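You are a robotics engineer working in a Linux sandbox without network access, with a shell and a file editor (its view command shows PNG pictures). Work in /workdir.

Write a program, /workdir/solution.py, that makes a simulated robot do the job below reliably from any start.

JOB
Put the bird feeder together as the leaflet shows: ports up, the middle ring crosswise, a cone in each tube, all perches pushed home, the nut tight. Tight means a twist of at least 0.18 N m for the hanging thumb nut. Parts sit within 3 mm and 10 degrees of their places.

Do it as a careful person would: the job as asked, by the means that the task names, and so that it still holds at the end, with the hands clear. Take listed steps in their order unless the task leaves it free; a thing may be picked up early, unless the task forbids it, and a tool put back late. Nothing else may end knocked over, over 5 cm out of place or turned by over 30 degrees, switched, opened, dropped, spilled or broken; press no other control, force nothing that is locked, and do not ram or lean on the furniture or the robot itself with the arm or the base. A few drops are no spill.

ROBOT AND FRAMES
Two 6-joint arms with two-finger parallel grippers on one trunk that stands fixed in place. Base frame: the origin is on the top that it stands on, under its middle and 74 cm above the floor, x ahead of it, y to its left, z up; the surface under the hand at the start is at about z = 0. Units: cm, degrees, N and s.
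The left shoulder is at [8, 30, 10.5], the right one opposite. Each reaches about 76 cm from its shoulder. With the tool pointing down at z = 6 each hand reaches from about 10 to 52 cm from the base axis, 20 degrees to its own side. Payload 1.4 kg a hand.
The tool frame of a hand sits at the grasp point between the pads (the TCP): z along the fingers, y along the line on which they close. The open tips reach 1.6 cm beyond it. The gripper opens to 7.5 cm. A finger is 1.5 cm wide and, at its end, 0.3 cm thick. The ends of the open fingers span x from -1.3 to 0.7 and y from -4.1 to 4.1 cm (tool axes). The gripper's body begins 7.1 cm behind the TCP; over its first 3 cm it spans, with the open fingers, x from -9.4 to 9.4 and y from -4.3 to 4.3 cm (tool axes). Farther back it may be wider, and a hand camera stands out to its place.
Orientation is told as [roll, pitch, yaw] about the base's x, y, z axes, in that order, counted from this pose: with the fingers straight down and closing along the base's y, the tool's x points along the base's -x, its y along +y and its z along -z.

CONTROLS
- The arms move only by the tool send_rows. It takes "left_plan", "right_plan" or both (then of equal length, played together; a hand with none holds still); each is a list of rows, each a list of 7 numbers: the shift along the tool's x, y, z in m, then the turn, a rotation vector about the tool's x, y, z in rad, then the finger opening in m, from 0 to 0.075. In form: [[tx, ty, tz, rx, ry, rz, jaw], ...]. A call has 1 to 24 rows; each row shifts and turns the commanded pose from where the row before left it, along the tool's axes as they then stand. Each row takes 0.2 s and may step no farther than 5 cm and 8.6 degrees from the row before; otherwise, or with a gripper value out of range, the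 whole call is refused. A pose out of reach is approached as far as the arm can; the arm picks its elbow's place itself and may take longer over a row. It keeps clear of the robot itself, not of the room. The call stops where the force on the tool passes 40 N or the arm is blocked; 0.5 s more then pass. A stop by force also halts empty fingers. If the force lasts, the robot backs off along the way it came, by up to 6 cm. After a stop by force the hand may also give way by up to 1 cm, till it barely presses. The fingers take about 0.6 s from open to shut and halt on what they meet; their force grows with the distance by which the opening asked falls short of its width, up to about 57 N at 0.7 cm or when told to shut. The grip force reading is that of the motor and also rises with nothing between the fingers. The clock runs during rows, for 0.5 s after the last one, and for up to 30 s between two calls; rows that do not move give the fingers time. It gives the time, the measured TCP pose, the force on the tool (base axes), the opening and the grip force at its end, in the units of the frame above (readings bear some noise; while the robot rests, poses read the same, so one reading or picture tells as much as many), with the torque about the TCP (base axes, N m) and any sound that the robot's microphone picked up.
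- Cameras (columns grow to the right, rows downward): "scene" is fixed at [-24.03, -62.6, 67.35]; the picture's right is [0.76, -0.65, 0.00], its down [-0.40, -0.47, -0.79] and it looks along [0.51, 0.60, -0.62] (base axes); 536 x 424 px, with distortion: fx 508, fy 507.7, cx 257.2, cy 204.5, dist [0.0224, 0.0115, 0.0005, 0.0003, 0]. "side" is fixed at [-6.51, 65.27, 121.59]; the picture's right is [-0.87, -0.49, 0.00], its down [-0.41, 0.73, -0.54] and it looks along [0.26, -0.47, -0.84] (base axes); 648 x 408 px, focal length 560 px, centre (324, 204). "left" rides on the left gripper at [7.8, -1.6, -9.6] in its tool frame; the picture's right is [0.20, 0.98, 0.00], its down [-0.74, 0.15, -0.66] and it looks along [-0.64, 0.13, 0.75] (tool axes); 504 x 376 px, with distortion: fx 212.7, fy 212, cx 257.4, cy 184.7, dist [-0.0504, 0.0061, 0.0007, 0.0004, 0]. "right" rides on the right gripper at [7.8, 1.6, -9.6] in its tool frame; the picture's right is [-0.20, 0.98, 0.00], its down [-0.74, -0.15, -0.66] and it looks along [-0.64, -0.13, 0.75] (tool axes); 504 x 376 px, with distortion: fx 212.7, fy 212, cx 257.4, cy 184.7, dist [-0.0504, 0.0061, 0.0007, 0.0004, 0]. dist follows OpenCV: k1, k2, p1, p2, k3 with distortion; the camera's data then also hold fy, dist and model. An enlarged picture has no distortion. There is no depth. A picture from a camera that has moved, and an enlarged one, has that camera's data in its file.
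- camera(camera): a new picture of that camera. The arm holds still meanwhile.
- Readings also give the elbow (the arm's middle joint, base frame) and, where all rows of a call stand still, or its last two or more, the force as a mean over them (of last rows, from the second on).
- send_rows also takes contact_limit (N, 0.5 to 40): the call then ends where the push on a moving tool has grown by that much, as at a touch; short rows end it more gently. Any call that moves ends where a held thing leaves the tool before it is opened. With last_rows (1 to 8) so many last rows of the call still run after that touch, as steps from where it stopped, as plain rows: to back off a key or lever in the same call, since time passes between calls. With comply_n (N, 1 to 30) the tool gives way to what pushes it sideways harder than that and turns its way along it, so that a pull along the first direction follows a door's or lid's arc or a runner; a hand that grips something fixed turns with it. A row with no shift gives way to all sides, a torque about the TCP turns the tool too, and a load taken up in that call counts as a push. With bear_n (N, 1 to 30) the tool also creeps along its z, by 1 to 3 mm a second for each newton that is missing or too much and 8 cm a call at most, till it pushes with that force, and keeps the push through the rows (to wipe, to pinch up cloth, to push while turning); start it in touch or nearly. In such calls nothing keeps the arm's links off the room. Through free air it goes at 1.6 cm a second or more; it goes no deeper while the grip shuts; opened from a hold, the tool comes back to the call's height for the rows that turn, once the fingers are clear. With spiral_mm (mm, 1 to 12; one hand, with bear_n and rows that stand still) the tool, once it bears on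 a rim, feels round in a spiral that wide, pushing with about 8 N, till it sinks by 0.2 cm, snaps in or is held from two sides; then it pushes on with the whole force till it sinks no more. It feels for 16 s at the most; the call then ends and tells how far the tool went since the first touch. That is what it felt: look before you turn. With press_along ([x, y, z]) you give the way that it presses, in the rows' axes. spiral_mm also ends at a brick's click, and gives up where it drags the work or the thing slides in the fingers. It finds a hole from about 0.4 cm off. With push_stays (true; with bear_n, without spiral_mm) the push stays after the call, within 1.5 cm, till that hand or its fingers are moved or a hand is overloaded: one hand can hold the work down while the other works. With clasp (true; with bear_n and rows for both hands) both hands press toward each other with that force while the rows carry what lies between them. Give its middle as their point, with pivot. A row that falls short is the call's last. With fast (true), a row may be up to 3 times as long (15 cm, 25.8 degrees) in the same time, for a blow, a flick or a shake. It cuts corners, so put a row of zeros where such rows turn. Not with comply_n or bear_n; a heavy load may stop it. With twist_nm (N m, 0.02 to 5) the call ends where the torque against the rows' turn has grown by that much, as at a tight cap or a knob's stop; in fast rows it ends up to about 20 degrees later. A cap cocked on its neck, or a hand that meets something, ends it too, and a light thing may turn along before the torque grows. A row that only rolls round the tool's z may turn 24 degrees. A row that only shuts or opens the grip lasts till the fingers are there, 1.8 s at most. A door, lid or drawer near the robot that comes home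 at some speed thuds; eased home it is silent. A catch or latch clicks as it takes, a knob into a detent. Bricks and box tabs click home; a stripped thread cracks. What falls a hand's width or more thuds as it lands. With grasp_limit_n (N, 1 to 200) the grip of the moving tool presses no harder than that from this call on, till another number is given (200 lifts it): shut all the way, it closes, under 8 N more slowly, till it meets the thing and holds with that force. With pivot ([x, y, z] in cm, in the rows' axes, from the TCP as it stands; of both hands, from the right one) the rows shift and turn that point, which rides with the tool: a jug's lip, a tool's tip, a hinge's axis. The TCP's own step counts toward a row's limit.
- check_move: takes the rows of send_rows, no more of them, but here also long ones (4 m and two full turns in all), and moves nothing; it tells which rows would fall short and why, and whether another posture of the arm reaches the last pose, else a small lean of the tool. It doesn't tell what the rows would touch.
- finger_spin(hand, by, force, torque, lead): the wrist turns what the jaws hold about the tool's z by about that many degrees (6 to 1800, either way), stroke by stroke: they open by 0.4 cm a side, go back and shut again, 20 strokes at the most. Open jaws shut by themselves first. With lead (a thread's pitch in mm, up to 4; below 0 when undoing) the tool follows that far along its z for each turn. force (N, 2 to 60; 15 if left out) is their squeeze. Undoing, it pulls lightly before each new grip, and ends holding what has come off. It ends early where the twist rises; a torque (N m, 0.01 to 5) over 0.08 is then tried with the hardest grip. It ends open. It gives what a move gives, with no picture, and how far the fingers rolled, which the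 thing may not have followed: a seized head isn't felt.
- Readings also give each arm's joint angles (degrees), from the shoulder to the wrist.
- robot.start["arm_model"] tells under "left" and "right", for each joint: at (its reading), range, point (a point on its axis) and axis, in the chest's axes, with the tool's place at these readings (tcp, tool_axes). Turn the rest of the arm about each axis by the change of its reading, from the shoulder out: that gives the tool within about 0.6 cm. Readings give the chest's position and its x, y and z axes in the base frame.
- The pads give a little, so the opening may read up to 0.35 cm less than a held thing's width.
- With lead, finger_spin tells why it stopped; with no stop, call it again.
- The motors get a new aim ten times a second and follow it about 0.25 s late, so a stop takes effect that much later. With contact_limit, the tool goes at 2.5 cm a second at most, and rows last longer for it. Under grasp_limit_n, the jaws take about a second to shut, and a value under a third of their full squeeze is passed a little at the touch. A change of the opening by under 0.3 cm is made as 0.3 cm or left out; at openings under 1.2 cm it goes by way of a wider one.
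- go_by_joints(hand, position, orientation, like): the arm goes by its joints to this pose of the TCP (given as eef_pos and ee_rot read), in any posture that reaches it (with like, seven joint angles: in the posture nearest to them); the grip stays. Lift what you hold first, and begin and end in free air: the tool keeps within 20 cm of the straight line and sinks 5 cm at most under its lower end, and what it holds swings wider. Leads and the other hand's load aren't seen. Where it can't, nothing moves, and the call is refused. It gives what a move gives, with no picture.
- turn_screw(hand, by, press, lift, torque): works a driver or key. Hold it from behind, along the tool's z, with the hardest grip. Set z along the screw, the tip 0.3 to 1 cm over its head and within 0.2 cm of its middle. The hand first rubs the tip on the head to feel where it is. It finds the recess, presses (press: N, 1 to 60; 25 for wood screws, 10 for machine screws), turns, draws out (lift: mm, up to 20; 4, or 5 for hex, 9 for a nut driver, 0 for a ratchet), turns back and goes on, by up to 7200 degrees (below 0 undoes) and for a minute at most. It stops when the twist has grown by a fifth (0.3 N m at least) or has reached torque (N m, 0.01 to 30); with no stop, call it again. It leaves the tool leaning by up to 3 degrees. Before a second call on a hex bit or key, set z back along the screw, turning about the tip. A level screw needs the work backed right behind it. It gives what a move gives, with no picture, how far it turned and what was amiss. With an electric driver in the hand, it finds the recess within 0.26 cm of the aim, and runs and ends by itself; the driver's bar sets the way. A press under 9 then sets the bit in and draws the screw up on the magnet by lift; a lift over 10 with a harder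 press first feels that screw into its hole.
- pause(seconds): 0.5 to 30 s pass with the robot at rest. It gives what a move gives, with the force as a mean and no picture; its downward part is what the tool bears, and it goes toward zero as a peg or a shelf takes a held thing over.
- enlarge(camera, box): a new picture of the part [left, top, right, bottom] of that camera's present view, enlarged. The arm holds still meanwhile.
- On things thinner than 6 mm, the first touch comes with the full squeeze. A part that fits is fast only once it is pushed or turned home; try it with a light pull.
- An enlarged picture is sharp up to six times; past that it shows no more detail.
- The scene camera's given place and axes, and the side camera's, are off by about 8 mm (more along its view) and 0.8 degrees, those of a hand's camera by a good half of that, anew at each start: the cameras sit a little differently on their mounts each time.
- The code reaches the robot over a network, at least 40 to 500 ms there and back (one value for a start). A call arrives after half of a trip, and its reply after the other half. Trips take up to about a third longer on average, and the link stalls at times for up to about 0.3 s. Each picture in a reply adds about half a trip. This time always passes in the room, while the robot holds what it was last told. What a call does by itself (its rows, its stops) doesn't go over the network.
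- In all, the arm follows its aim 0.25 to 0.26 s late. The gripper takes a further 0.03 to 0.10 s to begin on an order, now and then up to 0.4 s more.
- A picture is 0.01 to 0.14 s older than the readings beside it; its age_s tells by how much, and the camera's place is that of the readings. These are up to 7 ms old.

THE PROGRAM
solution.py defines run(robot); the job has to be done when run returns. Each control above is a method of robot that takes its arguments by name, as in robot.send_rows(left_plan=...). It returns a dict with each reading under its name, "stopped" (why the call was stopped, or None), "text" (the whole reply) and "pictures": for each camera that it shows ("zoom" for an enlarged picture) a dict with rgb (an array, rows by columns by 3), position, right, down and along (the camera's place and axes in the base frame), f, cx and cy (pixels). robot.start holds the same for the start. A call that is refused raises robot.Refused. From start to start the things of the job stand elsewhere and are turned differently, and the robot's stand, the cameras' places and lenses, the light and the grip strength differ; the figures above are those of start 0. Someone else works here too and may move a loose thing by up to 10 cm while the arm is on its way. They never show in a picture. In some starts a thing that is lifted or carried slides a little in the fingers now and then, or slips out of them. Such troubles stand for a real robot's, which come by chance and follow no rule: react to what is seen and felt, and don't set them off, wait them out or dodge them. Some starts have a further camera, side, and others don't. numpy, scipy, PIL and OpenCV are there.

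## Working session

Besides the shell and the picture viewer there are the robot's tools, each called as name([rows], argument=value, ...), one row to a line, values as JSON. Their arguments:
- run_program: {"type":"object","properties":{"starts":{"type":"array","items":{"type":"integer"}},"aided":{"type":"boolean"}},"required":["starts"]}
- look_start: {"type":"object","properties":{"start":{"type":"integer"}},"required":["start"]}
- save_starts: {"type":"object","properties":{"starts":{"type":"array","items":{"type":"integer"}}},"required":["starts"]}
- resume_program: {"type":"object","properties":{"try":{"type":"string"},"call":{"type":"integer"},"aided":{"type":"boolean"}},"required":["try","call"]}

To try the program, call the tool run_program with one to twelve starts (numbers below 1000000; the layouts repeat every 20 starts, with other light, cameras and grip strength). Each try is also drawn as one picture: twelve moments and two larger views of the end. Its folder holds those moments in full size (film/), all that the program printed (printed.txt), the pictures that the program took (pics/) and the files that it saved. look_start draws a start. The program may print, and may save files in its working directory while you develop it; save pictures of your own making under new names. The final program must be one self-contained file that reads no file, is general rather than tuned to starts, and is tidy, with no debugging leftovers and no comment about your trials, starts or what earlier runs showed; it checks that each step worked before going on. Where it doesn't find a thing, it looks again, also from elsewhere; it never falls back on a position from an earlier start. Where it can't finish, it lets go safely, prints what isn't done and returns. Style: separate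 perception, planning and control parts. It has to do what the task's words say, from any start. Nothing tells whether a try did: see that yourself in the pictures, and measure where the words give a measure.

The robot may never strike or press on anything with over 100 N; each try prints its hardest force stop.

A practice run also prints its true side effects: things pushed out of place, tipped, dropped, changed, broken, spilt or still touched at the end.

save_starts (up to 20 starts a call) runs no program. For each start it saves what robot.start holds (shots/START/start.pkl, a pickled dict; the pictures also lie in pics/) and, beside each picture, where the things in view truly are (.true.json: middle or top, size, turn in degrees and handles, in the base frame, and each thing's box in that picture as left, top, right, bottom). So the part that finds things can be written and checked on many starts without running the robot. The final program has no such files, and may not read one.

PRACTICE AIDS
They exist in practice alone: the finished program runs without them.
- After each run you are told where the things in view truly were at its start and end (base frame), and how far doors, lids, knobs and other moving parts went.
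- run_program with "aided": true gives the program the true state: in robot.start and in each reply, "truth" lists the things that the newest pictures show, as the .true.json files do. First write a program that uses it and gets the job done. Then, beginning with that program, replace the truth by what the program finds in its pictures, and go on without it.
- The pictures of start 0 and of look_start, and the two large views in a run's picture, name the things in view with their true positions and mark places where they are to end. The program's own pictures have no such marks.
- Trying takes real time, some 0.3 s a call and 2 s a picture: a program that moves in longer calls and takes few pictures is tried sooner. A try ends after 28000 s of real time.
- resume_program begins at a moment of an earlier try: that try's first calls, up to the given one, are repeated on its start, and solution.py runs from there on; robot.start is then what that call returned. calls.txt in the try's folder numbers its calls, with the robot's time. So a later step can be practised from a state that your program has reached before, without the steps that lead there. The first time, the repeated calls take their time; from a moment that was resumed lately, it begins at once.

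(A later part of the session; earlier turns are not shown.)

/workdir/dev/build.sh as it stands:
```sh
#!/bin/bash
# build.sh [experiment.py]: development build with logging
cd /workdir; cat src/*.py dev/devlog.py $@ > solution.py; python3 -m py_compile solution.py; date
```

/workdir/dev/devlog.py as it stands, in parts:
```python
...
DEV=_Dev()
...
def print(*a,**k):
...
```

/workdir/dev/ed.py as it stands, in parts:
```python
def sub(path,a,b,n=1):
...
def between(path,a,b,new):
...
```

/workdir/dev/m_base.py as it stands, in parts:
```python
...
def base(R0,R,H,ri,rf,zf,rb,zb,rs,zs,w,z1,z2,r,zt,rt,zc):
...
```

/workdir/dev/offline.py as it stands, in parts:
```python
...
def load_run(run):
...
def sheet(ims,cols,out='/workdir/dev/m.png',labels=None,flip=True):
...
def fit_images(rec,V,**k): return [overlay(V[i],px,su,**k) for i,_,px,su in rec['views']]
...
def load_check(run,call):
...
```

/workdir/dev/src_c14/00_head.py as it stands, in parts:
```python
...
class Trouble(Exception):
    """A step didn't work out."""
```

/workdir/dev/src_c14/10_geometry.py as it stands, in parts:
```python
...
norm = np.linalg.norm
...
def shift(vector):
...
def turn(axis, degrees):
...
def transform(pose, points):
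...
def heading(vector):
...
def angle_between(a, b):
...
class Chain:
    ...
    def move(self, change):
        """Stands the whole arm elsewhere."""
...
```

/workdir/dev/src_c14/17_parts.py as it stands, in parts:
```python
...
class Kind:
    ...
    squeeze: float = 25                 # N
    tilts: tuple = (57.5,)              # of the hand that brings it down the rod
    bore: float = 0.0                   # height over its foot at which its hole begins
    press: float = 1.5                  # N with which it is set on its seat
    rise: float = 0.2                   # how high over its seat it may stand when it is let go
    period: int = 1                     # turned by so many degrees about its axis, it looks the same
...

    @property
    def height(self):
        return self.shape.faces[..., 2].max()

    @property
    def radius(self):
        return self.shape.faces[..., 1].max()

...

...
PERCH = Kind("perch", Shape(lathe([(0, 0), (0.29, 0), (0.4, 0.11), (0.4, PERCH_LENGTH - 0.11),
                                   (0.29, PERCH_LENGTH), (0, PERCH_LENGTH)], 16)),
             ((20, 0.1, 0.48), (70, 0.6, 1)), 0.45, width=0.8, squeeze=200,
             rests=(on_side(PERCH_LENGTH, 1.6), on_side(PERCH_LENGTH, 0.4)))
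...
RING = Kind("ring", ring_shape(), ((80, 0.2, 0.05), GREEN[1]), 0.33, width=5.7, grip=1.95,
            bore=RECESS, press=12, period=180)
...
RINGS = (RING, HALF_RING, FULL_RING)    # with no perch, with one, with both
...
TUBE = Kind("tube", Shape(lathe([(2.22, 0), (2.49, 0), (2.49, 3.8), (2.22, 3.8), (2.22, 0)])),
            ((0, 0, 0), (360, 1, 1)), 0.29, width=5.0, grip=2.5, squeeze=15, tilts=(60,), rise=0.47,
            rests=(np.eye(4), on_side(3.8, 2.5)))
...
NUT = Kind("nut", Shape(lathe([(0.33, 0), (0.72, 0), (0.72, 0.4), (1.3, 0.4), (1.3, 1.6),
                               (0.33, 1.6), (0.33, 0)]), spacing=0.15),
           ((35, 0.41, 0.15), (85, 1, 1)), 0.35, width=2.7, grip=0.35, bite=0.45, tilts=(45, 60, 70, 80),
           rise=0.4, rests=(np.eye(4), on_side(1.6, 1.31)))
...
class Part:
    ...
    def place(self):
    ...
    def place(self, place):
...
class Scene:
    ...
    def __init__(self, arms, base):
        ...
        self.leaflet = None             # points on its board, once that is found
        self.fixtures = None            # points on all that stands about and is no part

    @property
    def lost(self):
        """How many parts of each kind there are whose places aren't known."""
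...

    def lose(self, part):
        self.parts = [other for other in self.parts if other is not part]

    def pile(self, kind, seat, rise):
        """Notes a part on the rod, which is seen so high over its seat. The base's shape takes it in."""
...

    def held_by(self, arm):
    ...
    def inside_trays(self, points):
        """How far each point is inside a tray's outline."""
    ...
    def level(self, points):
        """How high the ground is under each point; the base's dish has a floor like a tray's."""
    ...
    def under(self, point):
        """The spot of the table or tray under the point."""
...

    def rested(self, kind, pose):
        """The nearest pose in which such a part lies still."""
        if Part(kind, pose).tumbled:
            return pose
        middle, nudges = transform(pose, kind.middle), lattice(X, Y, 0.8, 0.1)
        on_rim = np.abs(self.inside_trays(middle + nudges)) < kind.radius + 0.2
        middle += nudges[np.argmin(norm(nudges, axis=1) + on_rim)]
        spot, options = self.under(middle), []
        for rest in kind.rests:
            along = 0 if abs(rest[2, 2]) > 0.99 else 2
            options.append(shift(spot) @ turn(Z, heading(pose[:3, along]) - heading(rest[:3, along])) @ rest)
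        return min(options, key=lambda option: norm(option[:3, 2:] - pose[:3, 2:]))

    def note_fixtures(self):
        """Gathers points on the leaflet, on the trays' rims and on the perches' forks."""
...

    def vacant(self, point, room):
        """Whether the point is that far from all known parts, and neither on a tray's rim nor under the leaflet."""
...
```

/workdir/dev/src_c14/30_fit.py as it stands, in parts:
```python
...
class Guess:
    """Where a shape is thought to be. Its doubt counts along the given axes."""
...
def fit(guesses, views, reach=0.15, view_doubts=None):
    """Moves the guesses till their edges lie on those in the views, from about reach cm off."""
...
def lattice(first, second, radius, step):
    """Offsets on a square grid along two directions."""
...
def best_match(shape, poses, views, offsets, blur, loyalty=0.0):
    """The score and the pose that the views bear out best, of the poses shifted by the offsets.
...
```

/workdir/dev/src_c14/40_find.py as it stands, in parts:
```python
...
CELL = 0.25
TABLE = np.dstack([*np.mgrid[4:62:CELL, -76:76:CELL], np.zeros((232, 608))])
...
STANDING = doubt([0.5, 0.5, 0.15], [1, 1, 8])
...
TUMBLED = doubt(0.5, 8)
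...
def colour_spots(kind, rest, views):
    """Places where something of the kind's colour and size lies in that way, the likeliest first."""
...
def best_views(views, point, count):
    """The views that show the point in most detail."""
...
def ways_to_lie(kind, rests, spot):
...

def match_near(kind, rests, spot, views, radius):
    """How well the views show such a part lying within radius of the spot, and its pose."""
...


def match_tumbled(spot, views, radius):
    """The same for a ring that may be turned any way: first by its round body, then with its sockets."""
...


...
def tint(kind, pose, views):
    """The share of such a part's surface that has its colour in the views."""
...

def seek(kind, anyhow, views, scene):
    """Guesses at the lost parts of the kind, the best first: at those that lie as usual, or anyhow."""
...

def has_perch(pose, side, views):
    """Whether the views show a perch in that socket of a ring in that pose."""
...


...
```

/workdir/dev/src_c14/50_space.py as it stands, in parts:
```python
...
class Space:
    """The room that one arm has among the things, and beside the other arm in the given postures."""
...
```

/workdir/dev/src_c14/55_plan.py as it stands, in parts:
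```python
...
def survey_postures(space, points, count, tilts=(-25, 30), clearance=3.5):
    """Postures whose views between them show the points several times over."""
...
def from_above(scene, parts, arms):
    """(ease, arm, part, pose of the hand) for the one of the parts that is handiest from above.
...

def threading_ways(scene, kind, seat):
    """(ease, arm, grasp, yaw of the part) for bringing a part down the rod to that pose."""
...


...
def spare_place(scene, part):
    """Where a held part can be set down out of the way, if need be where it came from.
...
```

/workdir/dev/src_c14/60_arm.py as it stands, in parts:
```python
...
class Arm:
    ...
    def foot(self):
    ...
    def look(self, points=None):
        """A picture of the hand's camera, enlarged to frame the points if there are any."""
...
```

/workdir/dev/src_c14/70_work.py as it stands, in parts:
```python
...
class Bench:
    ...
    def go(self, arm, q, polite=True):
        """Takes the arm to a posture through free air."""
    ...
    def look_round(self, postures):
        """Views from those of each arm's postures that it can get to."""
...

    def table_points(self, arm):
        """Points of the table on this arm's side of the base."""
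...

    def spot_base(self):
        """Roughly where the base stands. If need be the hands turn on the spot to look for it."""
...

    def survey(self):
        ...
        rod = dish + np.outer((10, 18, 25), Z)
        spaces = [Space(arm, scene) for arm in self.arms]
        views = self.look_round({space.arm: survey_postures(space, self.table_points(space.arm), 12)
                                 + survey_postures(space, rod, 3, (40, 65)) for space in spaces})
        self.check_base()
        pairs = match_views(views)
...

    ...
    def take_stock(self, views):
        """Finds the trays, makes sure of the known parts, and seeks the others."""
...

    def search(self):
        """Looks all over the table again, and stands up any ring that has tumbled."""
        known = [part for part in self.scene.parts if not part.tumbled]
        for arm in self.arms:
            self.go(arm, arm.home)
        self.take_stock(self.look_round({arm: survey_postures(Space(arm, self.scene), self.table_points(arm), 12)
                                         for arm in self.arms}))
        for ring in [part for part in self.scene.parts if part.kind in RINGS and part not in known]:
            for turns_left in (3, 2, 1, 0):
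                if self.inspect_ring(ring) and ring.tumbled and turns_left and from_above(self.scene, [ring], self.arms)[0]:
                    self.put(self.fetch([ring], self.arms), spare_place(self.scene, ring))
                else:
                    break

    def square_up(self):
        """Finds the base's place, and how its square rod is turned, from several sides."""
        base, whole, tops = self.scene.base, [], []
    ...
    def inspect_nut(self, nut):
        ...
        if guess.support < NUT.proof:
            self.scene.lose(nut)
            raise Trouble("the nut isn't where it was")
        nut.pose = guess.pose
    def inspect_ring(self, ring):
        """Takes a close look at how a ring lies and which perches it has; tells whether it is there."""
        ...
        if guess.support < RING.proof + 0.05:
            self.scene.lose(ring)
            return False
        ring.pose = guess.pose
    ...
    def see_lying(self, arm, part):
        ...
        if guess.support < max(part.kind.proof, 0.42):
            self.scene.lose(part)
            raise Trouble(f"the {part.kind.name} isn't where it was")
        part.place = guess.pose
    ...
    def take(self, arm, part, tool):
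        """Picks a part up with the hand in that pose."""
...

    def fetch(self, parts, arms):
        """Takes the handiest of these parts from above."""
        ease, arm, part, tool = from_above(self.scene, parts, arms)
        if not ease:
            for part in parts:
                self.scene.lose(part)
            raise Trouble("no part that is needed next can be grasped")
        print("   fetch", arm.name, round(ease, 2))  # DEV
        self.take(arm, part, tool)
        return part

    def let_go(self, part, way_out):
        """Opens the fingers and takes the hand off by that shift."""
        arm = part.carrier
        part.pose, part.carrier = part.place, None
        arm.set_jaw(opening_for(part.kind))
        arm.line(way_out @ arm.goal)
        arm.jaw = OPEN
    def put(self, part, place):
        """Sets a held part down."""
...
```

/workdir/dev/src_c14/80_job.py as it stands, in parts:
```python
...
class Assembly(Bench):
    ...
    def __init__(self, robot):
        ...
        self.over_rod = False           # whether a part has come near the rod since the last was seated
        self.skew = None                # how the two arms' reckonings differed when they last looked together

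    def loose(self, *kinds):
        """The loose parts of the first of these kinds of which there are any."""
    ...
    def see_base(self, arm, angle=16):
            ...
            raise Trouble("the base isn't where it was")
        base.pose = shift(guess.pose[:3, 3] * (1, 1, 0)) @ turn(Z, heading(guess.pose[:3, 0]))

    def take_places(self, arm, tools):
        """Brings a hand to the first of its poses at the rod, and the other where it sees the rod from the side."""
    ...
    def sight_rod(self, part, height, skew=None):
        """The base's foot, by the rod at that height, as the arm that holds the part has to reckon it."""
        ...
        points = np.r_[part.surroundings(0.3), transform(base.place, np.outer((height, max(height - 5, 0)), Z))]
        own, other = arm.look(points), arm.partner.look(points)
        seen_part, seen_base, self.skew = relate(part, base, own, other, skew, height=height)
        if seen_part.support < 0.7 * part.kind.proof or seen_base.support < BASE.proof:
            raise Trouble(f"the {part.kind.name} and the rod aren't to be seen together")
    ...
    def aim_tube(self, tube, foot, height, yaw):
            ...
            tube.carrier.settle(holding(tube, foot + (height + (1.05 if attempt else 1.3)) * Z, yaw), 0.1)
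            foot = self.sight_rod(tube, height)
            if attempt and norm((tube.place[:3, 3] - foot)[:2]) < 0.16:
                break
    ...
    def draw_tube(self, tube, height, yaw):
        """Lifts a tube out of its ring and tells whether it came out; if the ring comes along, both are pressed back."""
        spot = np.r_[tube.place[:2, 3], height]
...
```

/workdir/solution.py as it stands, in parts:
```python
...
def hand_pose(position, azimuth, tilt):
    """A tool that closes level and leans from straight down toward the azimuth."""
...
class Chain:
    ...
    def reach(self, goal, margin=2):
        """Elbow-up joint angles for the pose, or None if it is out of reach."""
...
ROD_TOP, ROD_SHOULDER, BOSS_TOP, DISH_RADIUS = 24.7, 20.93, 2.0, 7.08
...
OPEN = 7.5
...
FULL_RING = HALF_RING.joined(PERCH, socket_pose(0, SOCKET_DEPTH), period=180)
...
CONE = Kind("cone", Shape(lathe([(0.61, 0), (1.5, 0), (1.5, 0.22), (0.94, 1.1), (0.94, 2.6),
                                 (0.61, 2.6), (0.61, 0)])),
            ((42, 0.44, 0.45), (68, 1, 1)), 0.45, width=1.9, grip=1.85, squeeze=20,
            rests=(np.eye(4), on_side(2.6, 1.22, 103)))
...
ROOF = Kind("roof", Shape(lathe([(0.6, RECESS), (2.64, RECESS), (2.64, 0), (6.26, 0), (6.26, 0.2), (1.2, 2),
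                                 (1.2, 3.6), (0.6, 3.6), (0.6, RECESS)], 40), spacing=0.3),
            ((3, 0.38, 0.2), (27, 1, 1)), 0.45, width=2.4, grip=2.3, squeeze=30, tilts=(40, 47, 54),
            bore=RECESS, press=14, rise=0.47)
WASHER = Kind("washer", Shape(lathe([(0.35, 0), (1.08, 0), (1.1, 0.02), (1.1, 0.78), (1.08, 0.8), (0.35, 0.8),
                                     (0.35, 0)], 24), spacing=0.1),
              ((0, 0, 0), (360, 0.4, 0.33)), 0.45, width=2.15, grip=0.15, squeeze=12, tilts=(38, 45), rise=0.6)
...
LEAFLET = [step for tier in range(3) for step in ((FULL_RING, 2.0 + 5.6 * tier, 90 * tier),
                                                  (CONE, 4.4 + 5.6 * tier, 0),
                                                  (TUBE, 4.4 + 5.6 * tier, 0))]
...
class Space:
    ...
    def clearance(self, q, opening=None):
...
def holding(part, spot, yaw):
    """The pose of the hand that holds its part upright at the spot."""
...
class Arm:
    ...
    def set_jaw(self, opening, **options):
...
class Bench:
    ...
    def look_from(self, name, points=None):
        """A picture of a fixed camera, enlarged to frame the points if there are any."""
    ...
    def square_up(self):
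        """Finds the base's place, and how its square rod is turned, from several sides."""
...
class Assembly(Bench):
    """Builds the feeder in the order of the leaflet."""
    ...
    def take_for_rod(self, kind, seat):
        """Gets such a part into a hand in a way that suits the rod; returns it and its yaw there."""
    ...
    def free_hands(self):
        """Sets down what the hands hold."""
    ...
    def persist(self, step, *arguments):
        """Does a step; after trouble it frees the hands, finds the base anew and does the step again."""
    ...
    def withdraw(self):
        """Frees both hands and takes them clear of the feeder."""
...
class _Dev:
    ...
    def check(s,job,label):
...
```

```bash
cd /workdir
cd dev; cat ed.py; grep -n "def move" -A6 ../src/20_camera.py; sed -n '75,90p' ../src/55_plan.py; grep -n "TABLE" ../src/*.py | cut -c1-150
```

```text
def sub(path,a,b,n=1):
    import glob; path=glob.glob('/workdir/src/'+path+'*')[0] if '/' not in path else path
    s=open(path).read(); assert a in s,(path,a); open(path,'w').write(s.replace(a,b,n))
def between(path,a,b,new):
    import glob; path=glob.glob('/workdir/src/'+path+'*')[0] if '/' not in path else path
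    s=open(path).read(); i=s.index(a); j=s.index(b,i) if b else len(s); open(path,'w').write(s[:i]+new+s[j:])
36:    def move(self, change):
37-        self.pose = change @ self.pose
38-        self.blinds = [(shape, change @ pose) for shape, pose in self.blinds[:3]] + self.blinds[3:]
39-
40-    def project(self, points):
41-        local = (np.asarray(points) - self.eye) @ self.pose[:3, :3]
42-        depth = np.maximum(local[..., 2], 1e-3)
    return min(OPEN, kind.width + 1.8)


def viewing_opening(kind):
    """An opening with which the fingers leave the view on such a part free."""
    return min(OPEN, 4 * kind.width)


def crossing(scene, arm, spot):
    """By how many degrees the arm has to swing past the base to get there."""
    inward = -np.sign(arm.foot[1])
    return max(0, inward * (heading(spot - arm.foot) - heading(scene.base.middle - arm.foot)))


def ease_of(space, tool, kind):
    """How comfortable it is to come down to a pose from above, and to shut the fingers on such a part."""
../src/40_find.py:8:TABLE = np.dstack([*np.mgrid[4:62:CELL, -76:76:CELL], np.zeros((232, 608))])
../src/40_find.py:31:    cells, votes, weights = TABLE + height * Z, 0, 0
../src/40_find.py:44:    share[(TABLE[..., 0] < 12) | (TABLE[..., 0] > 52) | (np.abs(TABLE[..., 1]) > 45)] = 0
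../src/40_find.py:46:    return TABLE.reshape(-1, 3)[share.argmax()] if share.max() > 0.45 else None
../src/40_find.py:56:            middle, sides, angle = cv2.minAreaRect(np.float32(TABLE[0, 0, :2] + CELL * outline))
../src/40_find.py:70:    peaks &= TABLE[..., 0] > 9          # nothing can be grasped nearer to the robot
../src/40_find.py:71:    return TABLE[peaks][np.argsort(-share[peaks])]
../src/40_find.py:152:        spots, radius = TABLE[::24, ::24].reshape(-1, 3), 3.2
../src/70_work.py:112:        points = TABLE[::12, ::12].reshape(-1, 3) + Z
```

```bash
cd /workdir/dev; PYTHONPATH=.:$PYTHONPATH python3 - <<'E'
from ed import *
# watcher's height error, skew prior
sub('80','''        self.skew = None                # how the two arms' reckonings differed when they last looked together
''','''        self.skew = None                # how the two arms' reckonings differed when they last looked together
        self.foot_height = 0.0          # how high the base seems to stand to the hand that watches the rod
''')
sub('80','''        base.pose = shift(guess.pose[:3, 3] * (1, 1, 0)) @ turn(Z, heading(guess.pose[:3, 0]))
''','''        base.pose = shift(guess.pose[:3, 3] * (1, 1, 0)) @ turn(Z, heading(guess.pose[:3, 0]))
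        self.foot_height = guess.pose[2, 3]
''')
sub('80','''        own, other = arm.look(points), arm.partner.look(points)
''','''        own, other = arm.look(points), arm.partner.look(points)
        other.move(shift(-self.foot_height * Z))
''')
sub('80','''            foot = self.sight_rod(tube, height)
            if attempt''','''            foot = self.sight_rod(tube, height, self.skew)
            if attempt''')
sub('80','''        """Lifts a tube out of its ring and tells whether it came out; if the ring comes along, both are pressed back."""''',
'''        """Lifts a tube and tells whether it came out of its ring; if the ring comes along, both are pressed back."""''')
# scene
sub('17','''        self.fixtures = None            # points on all that stands about and is no part
''','''        self.fixtures = None            # points on all that stands about and is no part
        self.nearest = 9                # how near to the robot parts are sought
        self.refuted = []               # places where a part was thought to lie but wasn't to be had
''')
sub('17','''    def pile(self''','''    def refute(self, part):
        self.refuted.append(part.middle)
        self.lose(part)

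    def distrust(self, point):
        """By how much less the sight of a part counts there."""
        return 0.15 * sum(norm(point - place) < 3 for place in self.refuted)

    def in_field(self, points):
        """Which of the points are where parts are sought."""
        feet = np.array([arm.foot[:2] for arm in self.arms] + [(0, 0)])
        return (points[:, 0] > self.nearest) & (cdist(points[:, :2], feet).min(1) > 6)

    def pile(self''')
between('17','    def rested(self','    def note_fixtures','''    def rested(self, kind, pose):
        """The nearest pose in which such a part lies still; its own if it has fallen and leans on something."""
        middle, nudges = transform(pose, kind.middle), lattice(X, Y, 0.8, 0.1)
        on_rim = np.abs(self.inside_trays(middle + nudges)) < kind.radius + 0.2
        spot, options = self.under(middle + nudges[np.argmin(norm(nudges, axis=1) + on_rim)]), []
        for rest in kind.rests:
            along = 0 if abs(rest[2, 2]) > 0.99 else 2
            options.append(shift(spot) @ turn(Z, heading(pose[:3, along]) - heading(rest[:3, along])) @ rest)
        flat = min(options, key=lambda option: norm(option[:3, 2:] - pose[:3, 2:]))
        propped = middle[2] > transform(flat, kind.middle)[2] + 0.3 or angle_between(pose[:3, 2], flat[:3, 2]) > 7
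        return pose if Part(kind, pose).tumbled or propped and flat is not options[0] else flat

''')
# finding
sub('40','np.mgrid[4:62:CELL, -76:76:CELL], np.zeros((232, 608))','np.mgrid[-8:62:CELL, -76:76:CELL], np.zeros((280, 608))')
sub('40','''    peaks &= TABLE[..., 0] > 9          # nothing can be grasped nearer to the robot
''','')
between('40','def match_near(','def match_tumbled','''def match_near(kind, rests, spot, views, radius, heights=(0,)):
    """How well the views show such a part lying within radius of the spot, or so high over it, and its pose."""
    step = np.clip(kind.radius / 6, 0.2, 0.3)
    offsets = np.concatenate([lattice(X, Y, radius, step) + height * Z for height in heights])
    return best_match(kind.shape, ways_to_lie(kind, rests, spot), views, offsets, 0.6 * step)


''')
between('40','def seek(','def has_perch','''def candidates(kind, anyhow, views, scene):
    """(score, pose) for places where a part of the kind may lie as usual, or anyhow; the best first."""
    rests = kind.rests if anyhow or kind is NUT else kind.rests[:1]
    if anyhow and kind is PERCH:        # out of its forks it lies on the ground
        rests = rests[1:]
    if kind is TUBE:
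        spots, radius, most = TABLE[::24, ::24].reshape(-1, 3), 3.2, None
    else:
        spots, most = colour_spots(kind, rests[-1], views), scene.lost[kind] + 12
        radius = 0.5 if kind is NUT else np.clip(0.85 * kind.radius, 1, 2.4)
    spots = spots[scene.in_field(spots)][:most]
    if kind in (TUBE, PERCH):
        spots = spots[scene.inside_trays(spots) > (-30 if anyhow else -1)]
    matcher = partial(match_near, kind, rests, heights=(0, 0.6) if anyhow else (0,))
    matches = [(match_tumbled if anyhow and kind is RING else matcher)(spot, best_views(views, spot + Z, 4), radius)
               for spot in spots + scene.level(spots)[:, None] * Z if scene.vacant(spot + Z, -radius)]
    return sorted(matches, key=lambda match: scene.distrust(transform(match[1], kind.middle)) - match[0])


def seek(kind, anyhow, views, scene):
    """Guesses at the lost parts of the kind, the best first: at those that lie as usual, or anyhow."""
    count, found, tints = scene.lost[kind], [], {}
    for _, pose in candidates(kind, anyhow, views, scene):
        middle = transform(pose, kind.middle)
        apart = all(norm(transform(other.pose, kind.middle) - middle) > 1.5 * kind.radius for other in found)
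        if len(found) < count + 2 and apart and scene.vacant(middle, 0.25 + 0.35 * kind.radius):
            guess, close = Guess(kind.shape, pose, TUMBLED if anyhow else STANDING), best_views(views, middle, 5)
            fit([guess], close)
            unusual = abs(guess.pose[2, 2] - kind.rests[0][2, 2]) > 0.5 and kind not in (RING, NUT)
            guess.support -= scene.distrust(middle) + 0.1 * unusual
            tints[guess] = tint(kind, guess.pose, close)
            found.append(guess)
    found.sort(key=lambda guess: -guess.support - 0.5 * tints[guess])
    print("  seek", kind.name, " ".join("%.2f/%.2f(%.1f %.1f %.2f; %.2f)" % (g.support, tints[g], *transform(g.pose, kind.middle), g.pose[2, 2]) for g in found))  # DEV
    proof, least = (0.25, 0.3) if kind is NUT else (kind.proof, 0.2)    # a close look at the nut will follow
    return [guess for guess in found if guess.support > proof and tints[guess] > least][:count]


''')
# planning
sub('55','def threading_ways(','''def obstacle(scene, parts, arms):
    """The loose part that has to go first so that one of these arms can grasp one of these parts, or None."""
    loose = [part for part in scene.parts[1:] if part.carrier is None]
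    bare = copy.copy(scene)
    bare.parts = [part for part in scene.parts if part not in loose]
    ease, _, wanted, _ = from_above(bare, parts, arms)
    near = sorted(loose, key=lambda part: norm(part.middle - wanted.middle))[1:4] if ease else []
    return next((part for part in near if from_above(scene, [part], scene.free_arms)[0]), None)


def threading_ways(''')
sub('17','''    def lose(self, part):''','''    @property
    def free_arms(self):
        return [arm for arm in self.arms if self.held_by(arm) is None]

    def lose(self, part):''')
# bench
between('70','    def table_points','    def spot_base','''    def table_postures(self, arm):
        """Postures from which the arm's camera shows the table on its side of the base."""
        scene, points = self.scene, TABLE[::12, ::12].reshape(-1, 3) + Z
        aside = (points[:, 1] - scene.base.place[1, 3]) * np.sign(arm.foot[1])
        points = points[(aside > -8) & (aside < 52) & scene.in_field(points - 3 * X) & (points[:, 0] < 52)
                        & (norm(points - arm.foot, axis=1) < 56)]
        return survey_postures(Space(arm, scene), points, 12 if scene.nearest > 0 else 17)

''')
sub('70','''        spaces = [Space(arm, scene) for arm in self.arms]
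        views = self.look_round({space.arm: survey_postures(space, self.table_points(space.arm), 12)
                                 + survey_postures(space, rod, 3, (40, 65)) for space in spaces})
''','''        views = self.look_round({arm: self.table_postures(arm) + survey_postures(Space(arm, scene), rod, 3, (40, 65))
                                 for arm in self.arms})
''')
between('70','    def search(self)','    def square_up','''    def search(self):
        """Looks all over the table again, after a miss also beside the robot, and stands up any tumbled ring."""
        scene = self.scene
        known = [part for part in scene.parts if not part.tumbled]
        if self.unfound:
            scene.nearest, scene.refuted = -8, scene.refuted[1:]
        for arm in self.arms:
            self.go(arm, arm.home)
        self.take_stock(self.look_round({arm: self.table_postures(arm) for arm in self.arms}))
        for ring in [part for part in scene.parts if part.kind in RINGS and part not in known]:
            for turns_left in (3, 2, 1, 0):
                if not (self.inspect_ring(ring) and ring.tumbled and turns_left):
                    break
                self.put(self.fetch([ring], self.arms), spare_place(scene, ring))

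''')
sub('70','''            self.scene.lose(nut)
''','''            self.scene.refute(nut)
''')
sub('70','''            self.scene.lose(ring)
            return False''','''            self.scene.refute(ring)
            return False''')
sub('70','''            self.scene.lose(part)
            raise Trouble(f"the {part.kind.name} isn't where it was")''','''            self.scene.refute(part)
            raise Trouble(f"the {part.kind.name} isn't where it was")''')
between('70','    def fetch(self','    def let_go','''    def fetch(self, parts, arms):
        """Takes the handiest of these parts from above, after moving aside what lies in the way."""
        for moves_left in (2, 1, 0):
            ease, arm, part, tool = from_above(self.scene, parts, arms)
            if ease:
                print("   fetch", arm.name, round(ease, 2))  # DEV
                self.take(arm, part, tool)
                return part
            if not moves_left or (other := obstacle(self.scene, parts, arms)) is None:
                break
            print("   clearing", other.kind.name, other.middle)  # DEV
            self.put(self.fetch([other], self.scene.free_arms), spare_place(self.scene, other))
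        for part in parts:
            self.scene.refute(part)
        raise Trouble("no part that is needed next can be grasped")

''')
E
python3 lint.py; grep -n "table_points" ../src/*.py
cat > t147.py <<'E'
"t147.py RUN check first last: the search of a run again, offline"
from offline import *
run=sys.argv[1]; job=load_check(run,int(sys.argv[2])); L=load_run(run); sc=job.scene
V=[v for v in L['views'] if int(sys.argv[3])<=v.call<=int(sys.argv[4]) and v.h!='fixed' and v.focal[0]<230]
sc.__dict__.setdefault('nearest',9); sc.__dict__.setdefault('refuted',[])
for p in list(sc.parts):
    if p.carrier: sc.lose(p)
print(len(V),[k.name for k in sc.lost.elements()]); t=time.time()
job.take_stock(V); print(time.time()-t)
for p in sc.parts: print(p.kind.name,p.middle,p.place[:3,2],round(from_above(sc,[p],job.arms)[0],2) if p is not sc.base else '')
for p in sc.parts[1:]:
    if not from_above(sc,[p],job.arms)[0]: o=obstacle(sc,[p],job.arms); print('blocked',p.kind.name,o and o.kind.name)
E
PYTHONPATH=.:$PYTHONPATH python3 t147.py 041_start170 1225 1290 1420 | grep -v lying;  PYTHONPATH=.:$PYTHONPATH python3 t147.py 041_start170 1428 1490 1610 | grep -v lying
```

```text
unused []
37 ['tube']
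   perch? 0.01 0.0
   perch? 0.03 0.41
  seek tube 0.24/1.00(16.3 35.5 2.13; 1.00) 0.16/1.00(21.8 -45.1 2.16; 1.00) 0.16/1.00(37.6 11.4 2.40; 1.00)
  seek tube 0.61/0.99(10.0 -61.0 2.22; 0.01) 0.55/0.99(8.5 -72.5 2.52; 0.01) 0.03/1.00(55.0 64.9 2.91; 0.11)
   lost []
108.95348525047302
base [26.17 -2.89 12.35] [0. 0. 1.] 
roof [ 37.35 -28.95   2.2 ] [0. 0. 1.] 0.99
ring [20.73 34.65  1.9 ] [0. 0. 1.] 0.65
cone [20.21 16.99  1.7 ] [0. 0. 1.] 1.0
perch [ 15.57 -39.99   2.  ] [0.03 1.   0.  ] 0.26
perch [ 15.94 -27.53   2.  ] [0.04 1.   0.  ] 0.18
nut [ 35.5  -52.26   1.31] [ 0.72 -0.69  0.  ] 0.85
washer [ 18.45 -44.34   0.8 ] [0. 0. 1.] 0.34
tube [30.35 24.09  2.3 ] [0. 0. 1.] 1.0
tube [  9.96 -61.02   2.5 ] [-0.99  0.13  0.  ] 0.96
34 ['tube']
   perch? 0.01 0.0
   perch? 0.04 0.5
  seek tube 0.21/1.00(16.2 35.1 2.25; 1.00) 0.18/1.00(16.7 17.0 2.17; 1.00) 0.13/1.00(29.2 -19.3 2.32; 1.00)
  seek tube 0.24/0.99(18.3 -64.8 2.71; -0.06) 0.23/1.00(32.6 7.7 2.48; 0.03) 0.17/1.00(30.6 53.7 3.13; 0.01)
   lost ['tube']
99.48046064376831
base [26.05 -3.57 12.35] [0. 0. 1.] 
roof [ 37.3  -28.99   2.2 ] [0. 0. 1.] 0.99
ring [20.75 34.6   1.9 ] [0. 0. 1.] 0.65
cone [20.22 16.93  1.7 ] [0. 0. 1.] 1.0
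perch [ 15.53 -40.02   2.  ] [0.03 1.   0.  ] 0.26
perch [ 15.93 -27.59   2.  ] [0.04 1.   0.  ] 0.18
nut [ 35.45 -52.18   1.31] [ 0.73 -0.69  0.  ] 0.85
washer [ 18.37 -44.36   0.8 ] [0. 0. 1.] 0.33
tube [30.44 24.03  2.3 ] [0. 0. 1.] 1.0
```

```bash
cd /workdir/dev; cat > t148.py <<'E'
from offline import *
run='041_start170'; job=load_check(run,1225); L=load_run(run); sc=job.scene
for a,b in((1290,1420),(1490,1610)):
    V=[v for v in L['views'] if a<=v.call<=b and v.h!='fixed' and v.focal[0]<230]
    spot=np.array([16,35,0.]); vs=best_views(V,spot+Z,4); print([v.call for v in vs], sc.inside_trays(np.array([[16,32,0.],[16,38,0]])))
    ims=[]
    for h in (0,.4,.8,1.2):
        s,p=match_near(TUBE,TUBE.rests[1:],spot,vs,3.2,(h,)); g=Guess(TUBE.shape,p,TUMBLED); fit([g],best_views(V,spot+Z,5)); print(h,round(s,2),transform(g.pose,TUBE.middle),g.pose[:3,2],round(g.support,2),sc.inside_trays(transform(g.pose,TUBE.middle)[None]))
        if h==.8: ims+=fit_images(dict(views=[(k,0,px,su) for k,(_,_,px,su) in enumerate(DEV.fits[-1]['views'])]),best_views(V,spot+Z,5),crop=300)
    sheet(ims,5,flip=False)
E
PYTHONPATH=.:$PYTHONPATH python3 t148.py
```

```text
[1314, 1306, 1310, 1323] [1.14 0.97]
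0 0.28 [16.71 35.34  2.83] [ 1.    0.02 -0.06] 0.26 [1.75]
0.4 0.29 [15.7  35.87  2.89] [ 0.  1. -0.] 0.24 [0.73]
0.8 0.29 [15.91 35.95  3.52] [ 0.02  1.   -0.05] 0.3 [0.93]
1.2 0.29 [16.01 36.07  3.65] [ 0.06  1.   -0.06] 0.34 [1.04]
[1544, 1532, 1515, 1516] [1.14 0.97]
0 0.33 [17.12 35.8   2.56] [-0.96  0.28  0.03] 0.27 [2.15]
0.4 0.32 [17.06 35.84  2.76] [-0.97  0.26  0.03] 0.27 [2.09]
0.8 0.29 [17.17 35.38  3.01] [-0.98  0.19 -0.01] 0.33 [2.22]
1.2 0.3 [16.4  35.55  3.66] [ 0.24  0.97 -0.02] 0.31 [1.44]
```

View /workdir/dev/m.png

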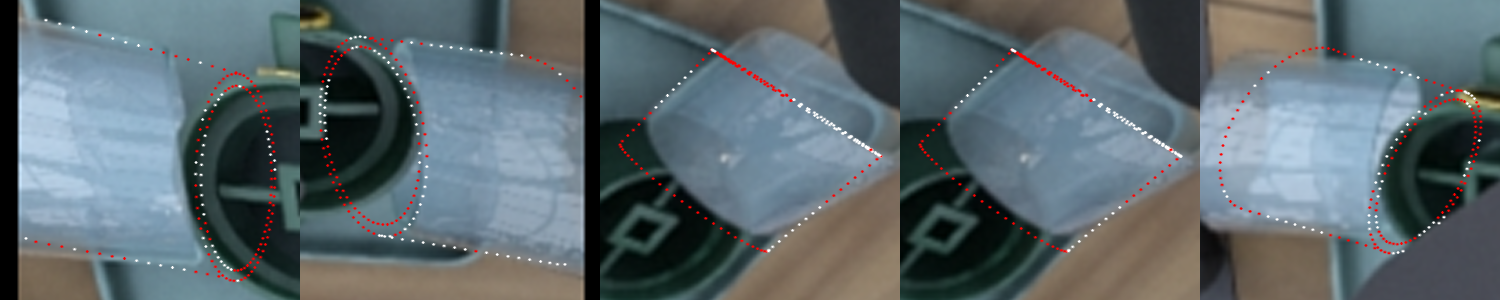

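```bash
cd /workdir/dev; cat > drill.py <<'E'

# practice only: drop carried parts on purpose and see whether they are found and taken again
_play=play; DEV.fuse=None
def play(paths,rest=0,**o):
    arm=next(iter(paths))
    if DEV.fuse is not None and arm is DEV.dropper and len(paths[arm])>1:
        if len(paths[arm])>DEV.fuse:
            n=min(DEV.fuse+2,20); DEV.fuse=None; rf=arm.rows_for
            arm.rows_for=lambda aims:[r[:6]+[.075 if i>=len(aims)-3 else r[6]] for i,r in enumerate(rf(aims))]
            try: _play({arm:paths[arm][:n]})
            finally: del arm.rows_for
            arm.set_jaw(OPEN); raise Trouble('DROP at %s'%arm.place[:3,3])
        DEV.fuse-=len(paths[arm])
    return _play(paths,rest,**o)
def truths(b):
    T={}
    for n in b.fixed:
        b.look_from(n)
        for t in DEV.truth or []: T[tuple(t['centre'])]=t
    return list(T.values())
def main(robot):
    global ATTEMPTS
    ATTEMPTS=4; b=Assembly(robot); b.persist(b.survey); b.persist(b.square_up); DEV.check(b,'ready')
    rng=np.random.default_rng(int(abs(sum(robot.start['left_joint angles'])*1000+robot.start['right_eef_pos'][0]*7777)))
    seats={k:shift(h*Z)@turn(Z,a) for k,h,a in LEAFLET[::-1]}; sc=b.scene; real_loose=b.loose
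    order=[k for _ in range(3) for k in rng.permutation(np.array([RING,FULL_RING,CONE,TUBE,TUBE,PERCH,PERCH,WASHER,NUT,ROOF],object))]
    results=[]; made=0
    def get(kind):
        if kind in RINGS and kind is not FULL_RING: return b.fetch(b.loose(*RINGS),b.arms),None
        if kind is PERCH: return b.fetch(b.loose(PERCH),b.arms),None
        return b.take_for_rod(kind,seats[kind])
    for kind in order:
        if _time.time()-DEV.t0>5300: break
        if not any(p.kind is (RING if kind is FULL_RING else kind) for p in sc.parts) or (kind is FULL_RING and (made or sum(p.kind is PERCH for p in sc.parts)<3)): continue
        b.__dict__.pop('loose',0); before=truths(b)
        try:
            if kind is FULL_RING: made=1; b.persist(b.ready_ring)
            part,yaw=b.persist(get,kind)
        except Trouble as t: print('!! SKIP',kind.name,t); b.withdraw(); continue
        arm=DEV.dropper=part.carrier; DEV.fuse=int(rng.integers(0,3) if rng.random()<.45 else rng.integers(3,22))
        try:
            if yaw is None:
                for _ in range(200):
                    q=arm.chain.reach(hand_pose(np.array([rng.uniform(15,42),rng.uniform(-25,25),rng.uniform(12,28)]),rng.uniform(-90,90),rng.uniform(0,70)))
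                    if q is not None and Space(arm,sc,partner=[]).clearance(q)>3: break
            else: q=arm.chain.reach(holding(part,sc.base.place[:3,3]+(ROD_TOP+2.5)*Z,yaw))
            b.go(arm,q); DEV.fuse=None; arm.set_jaw(OPEN); print('DROP at end',arm.place[:3,3])
        except Trouble as t: print(t)
        DEV.fuse=None; arm.set_jaw(OPEN); play({arm:[]},6); b.free_hands(); old=list(sc.parts); DEV.check(b,'dropped '+kind.name); c0=DEV.calls
        with suppress(Trouble):
            for a in b.arms: b.go(a,a.home)
        for t in truths(b):
            if all(norm(np.subtract(t['centre'],u['centre']))>.5 for u in before): print('   NOW',t['name'],t['centre'],t['yaw'],t['tilt'])
        def loose(*kinds):
            for _ in range(3):
                ps=[p for p in sc.parts if p.kind in kinds and not p.tumbled and p not in old]
                if ps: return ps
                b.search()
            raise Trouble('UNFOUND')
        b.loose=loose; ok=False
        for attempt in range(4):
            try:
                if attempt: b.free_hands(); b.square_up()
                part,_=get(RING if kind in RINGS else kind) if kind is not FULL_RING or attempt>1 else get(kind); ok=True; break
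            except Trouble as t:
                print('!!',DEV.calls,t); DEV.check(b,'trouble')
                if 'UNFOUND' in str(t): break
        results.append('%s:%d:%s'%(kind.name,c0,attempt if ok else 'FAIL')); print('RESULT',results[-1],DEV.calls-c0)
        try:
            if ok: b.put(part,spare_place(sc,part))
            else: b.withdraw()
        except Trouble as t: print('!! put',t); b.withdraw()
    b.withdraw(); print(' '.join(results))
E
cd ..; dev/build.sh dev/drill.py; python3 dev/lint.py solution.py 2>&1 | tail -3
```

```text
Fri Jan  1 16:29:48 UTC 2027
UNDEFINED restore STATE
unused ['restore', 'persistent_load', 'persistent_id']
```

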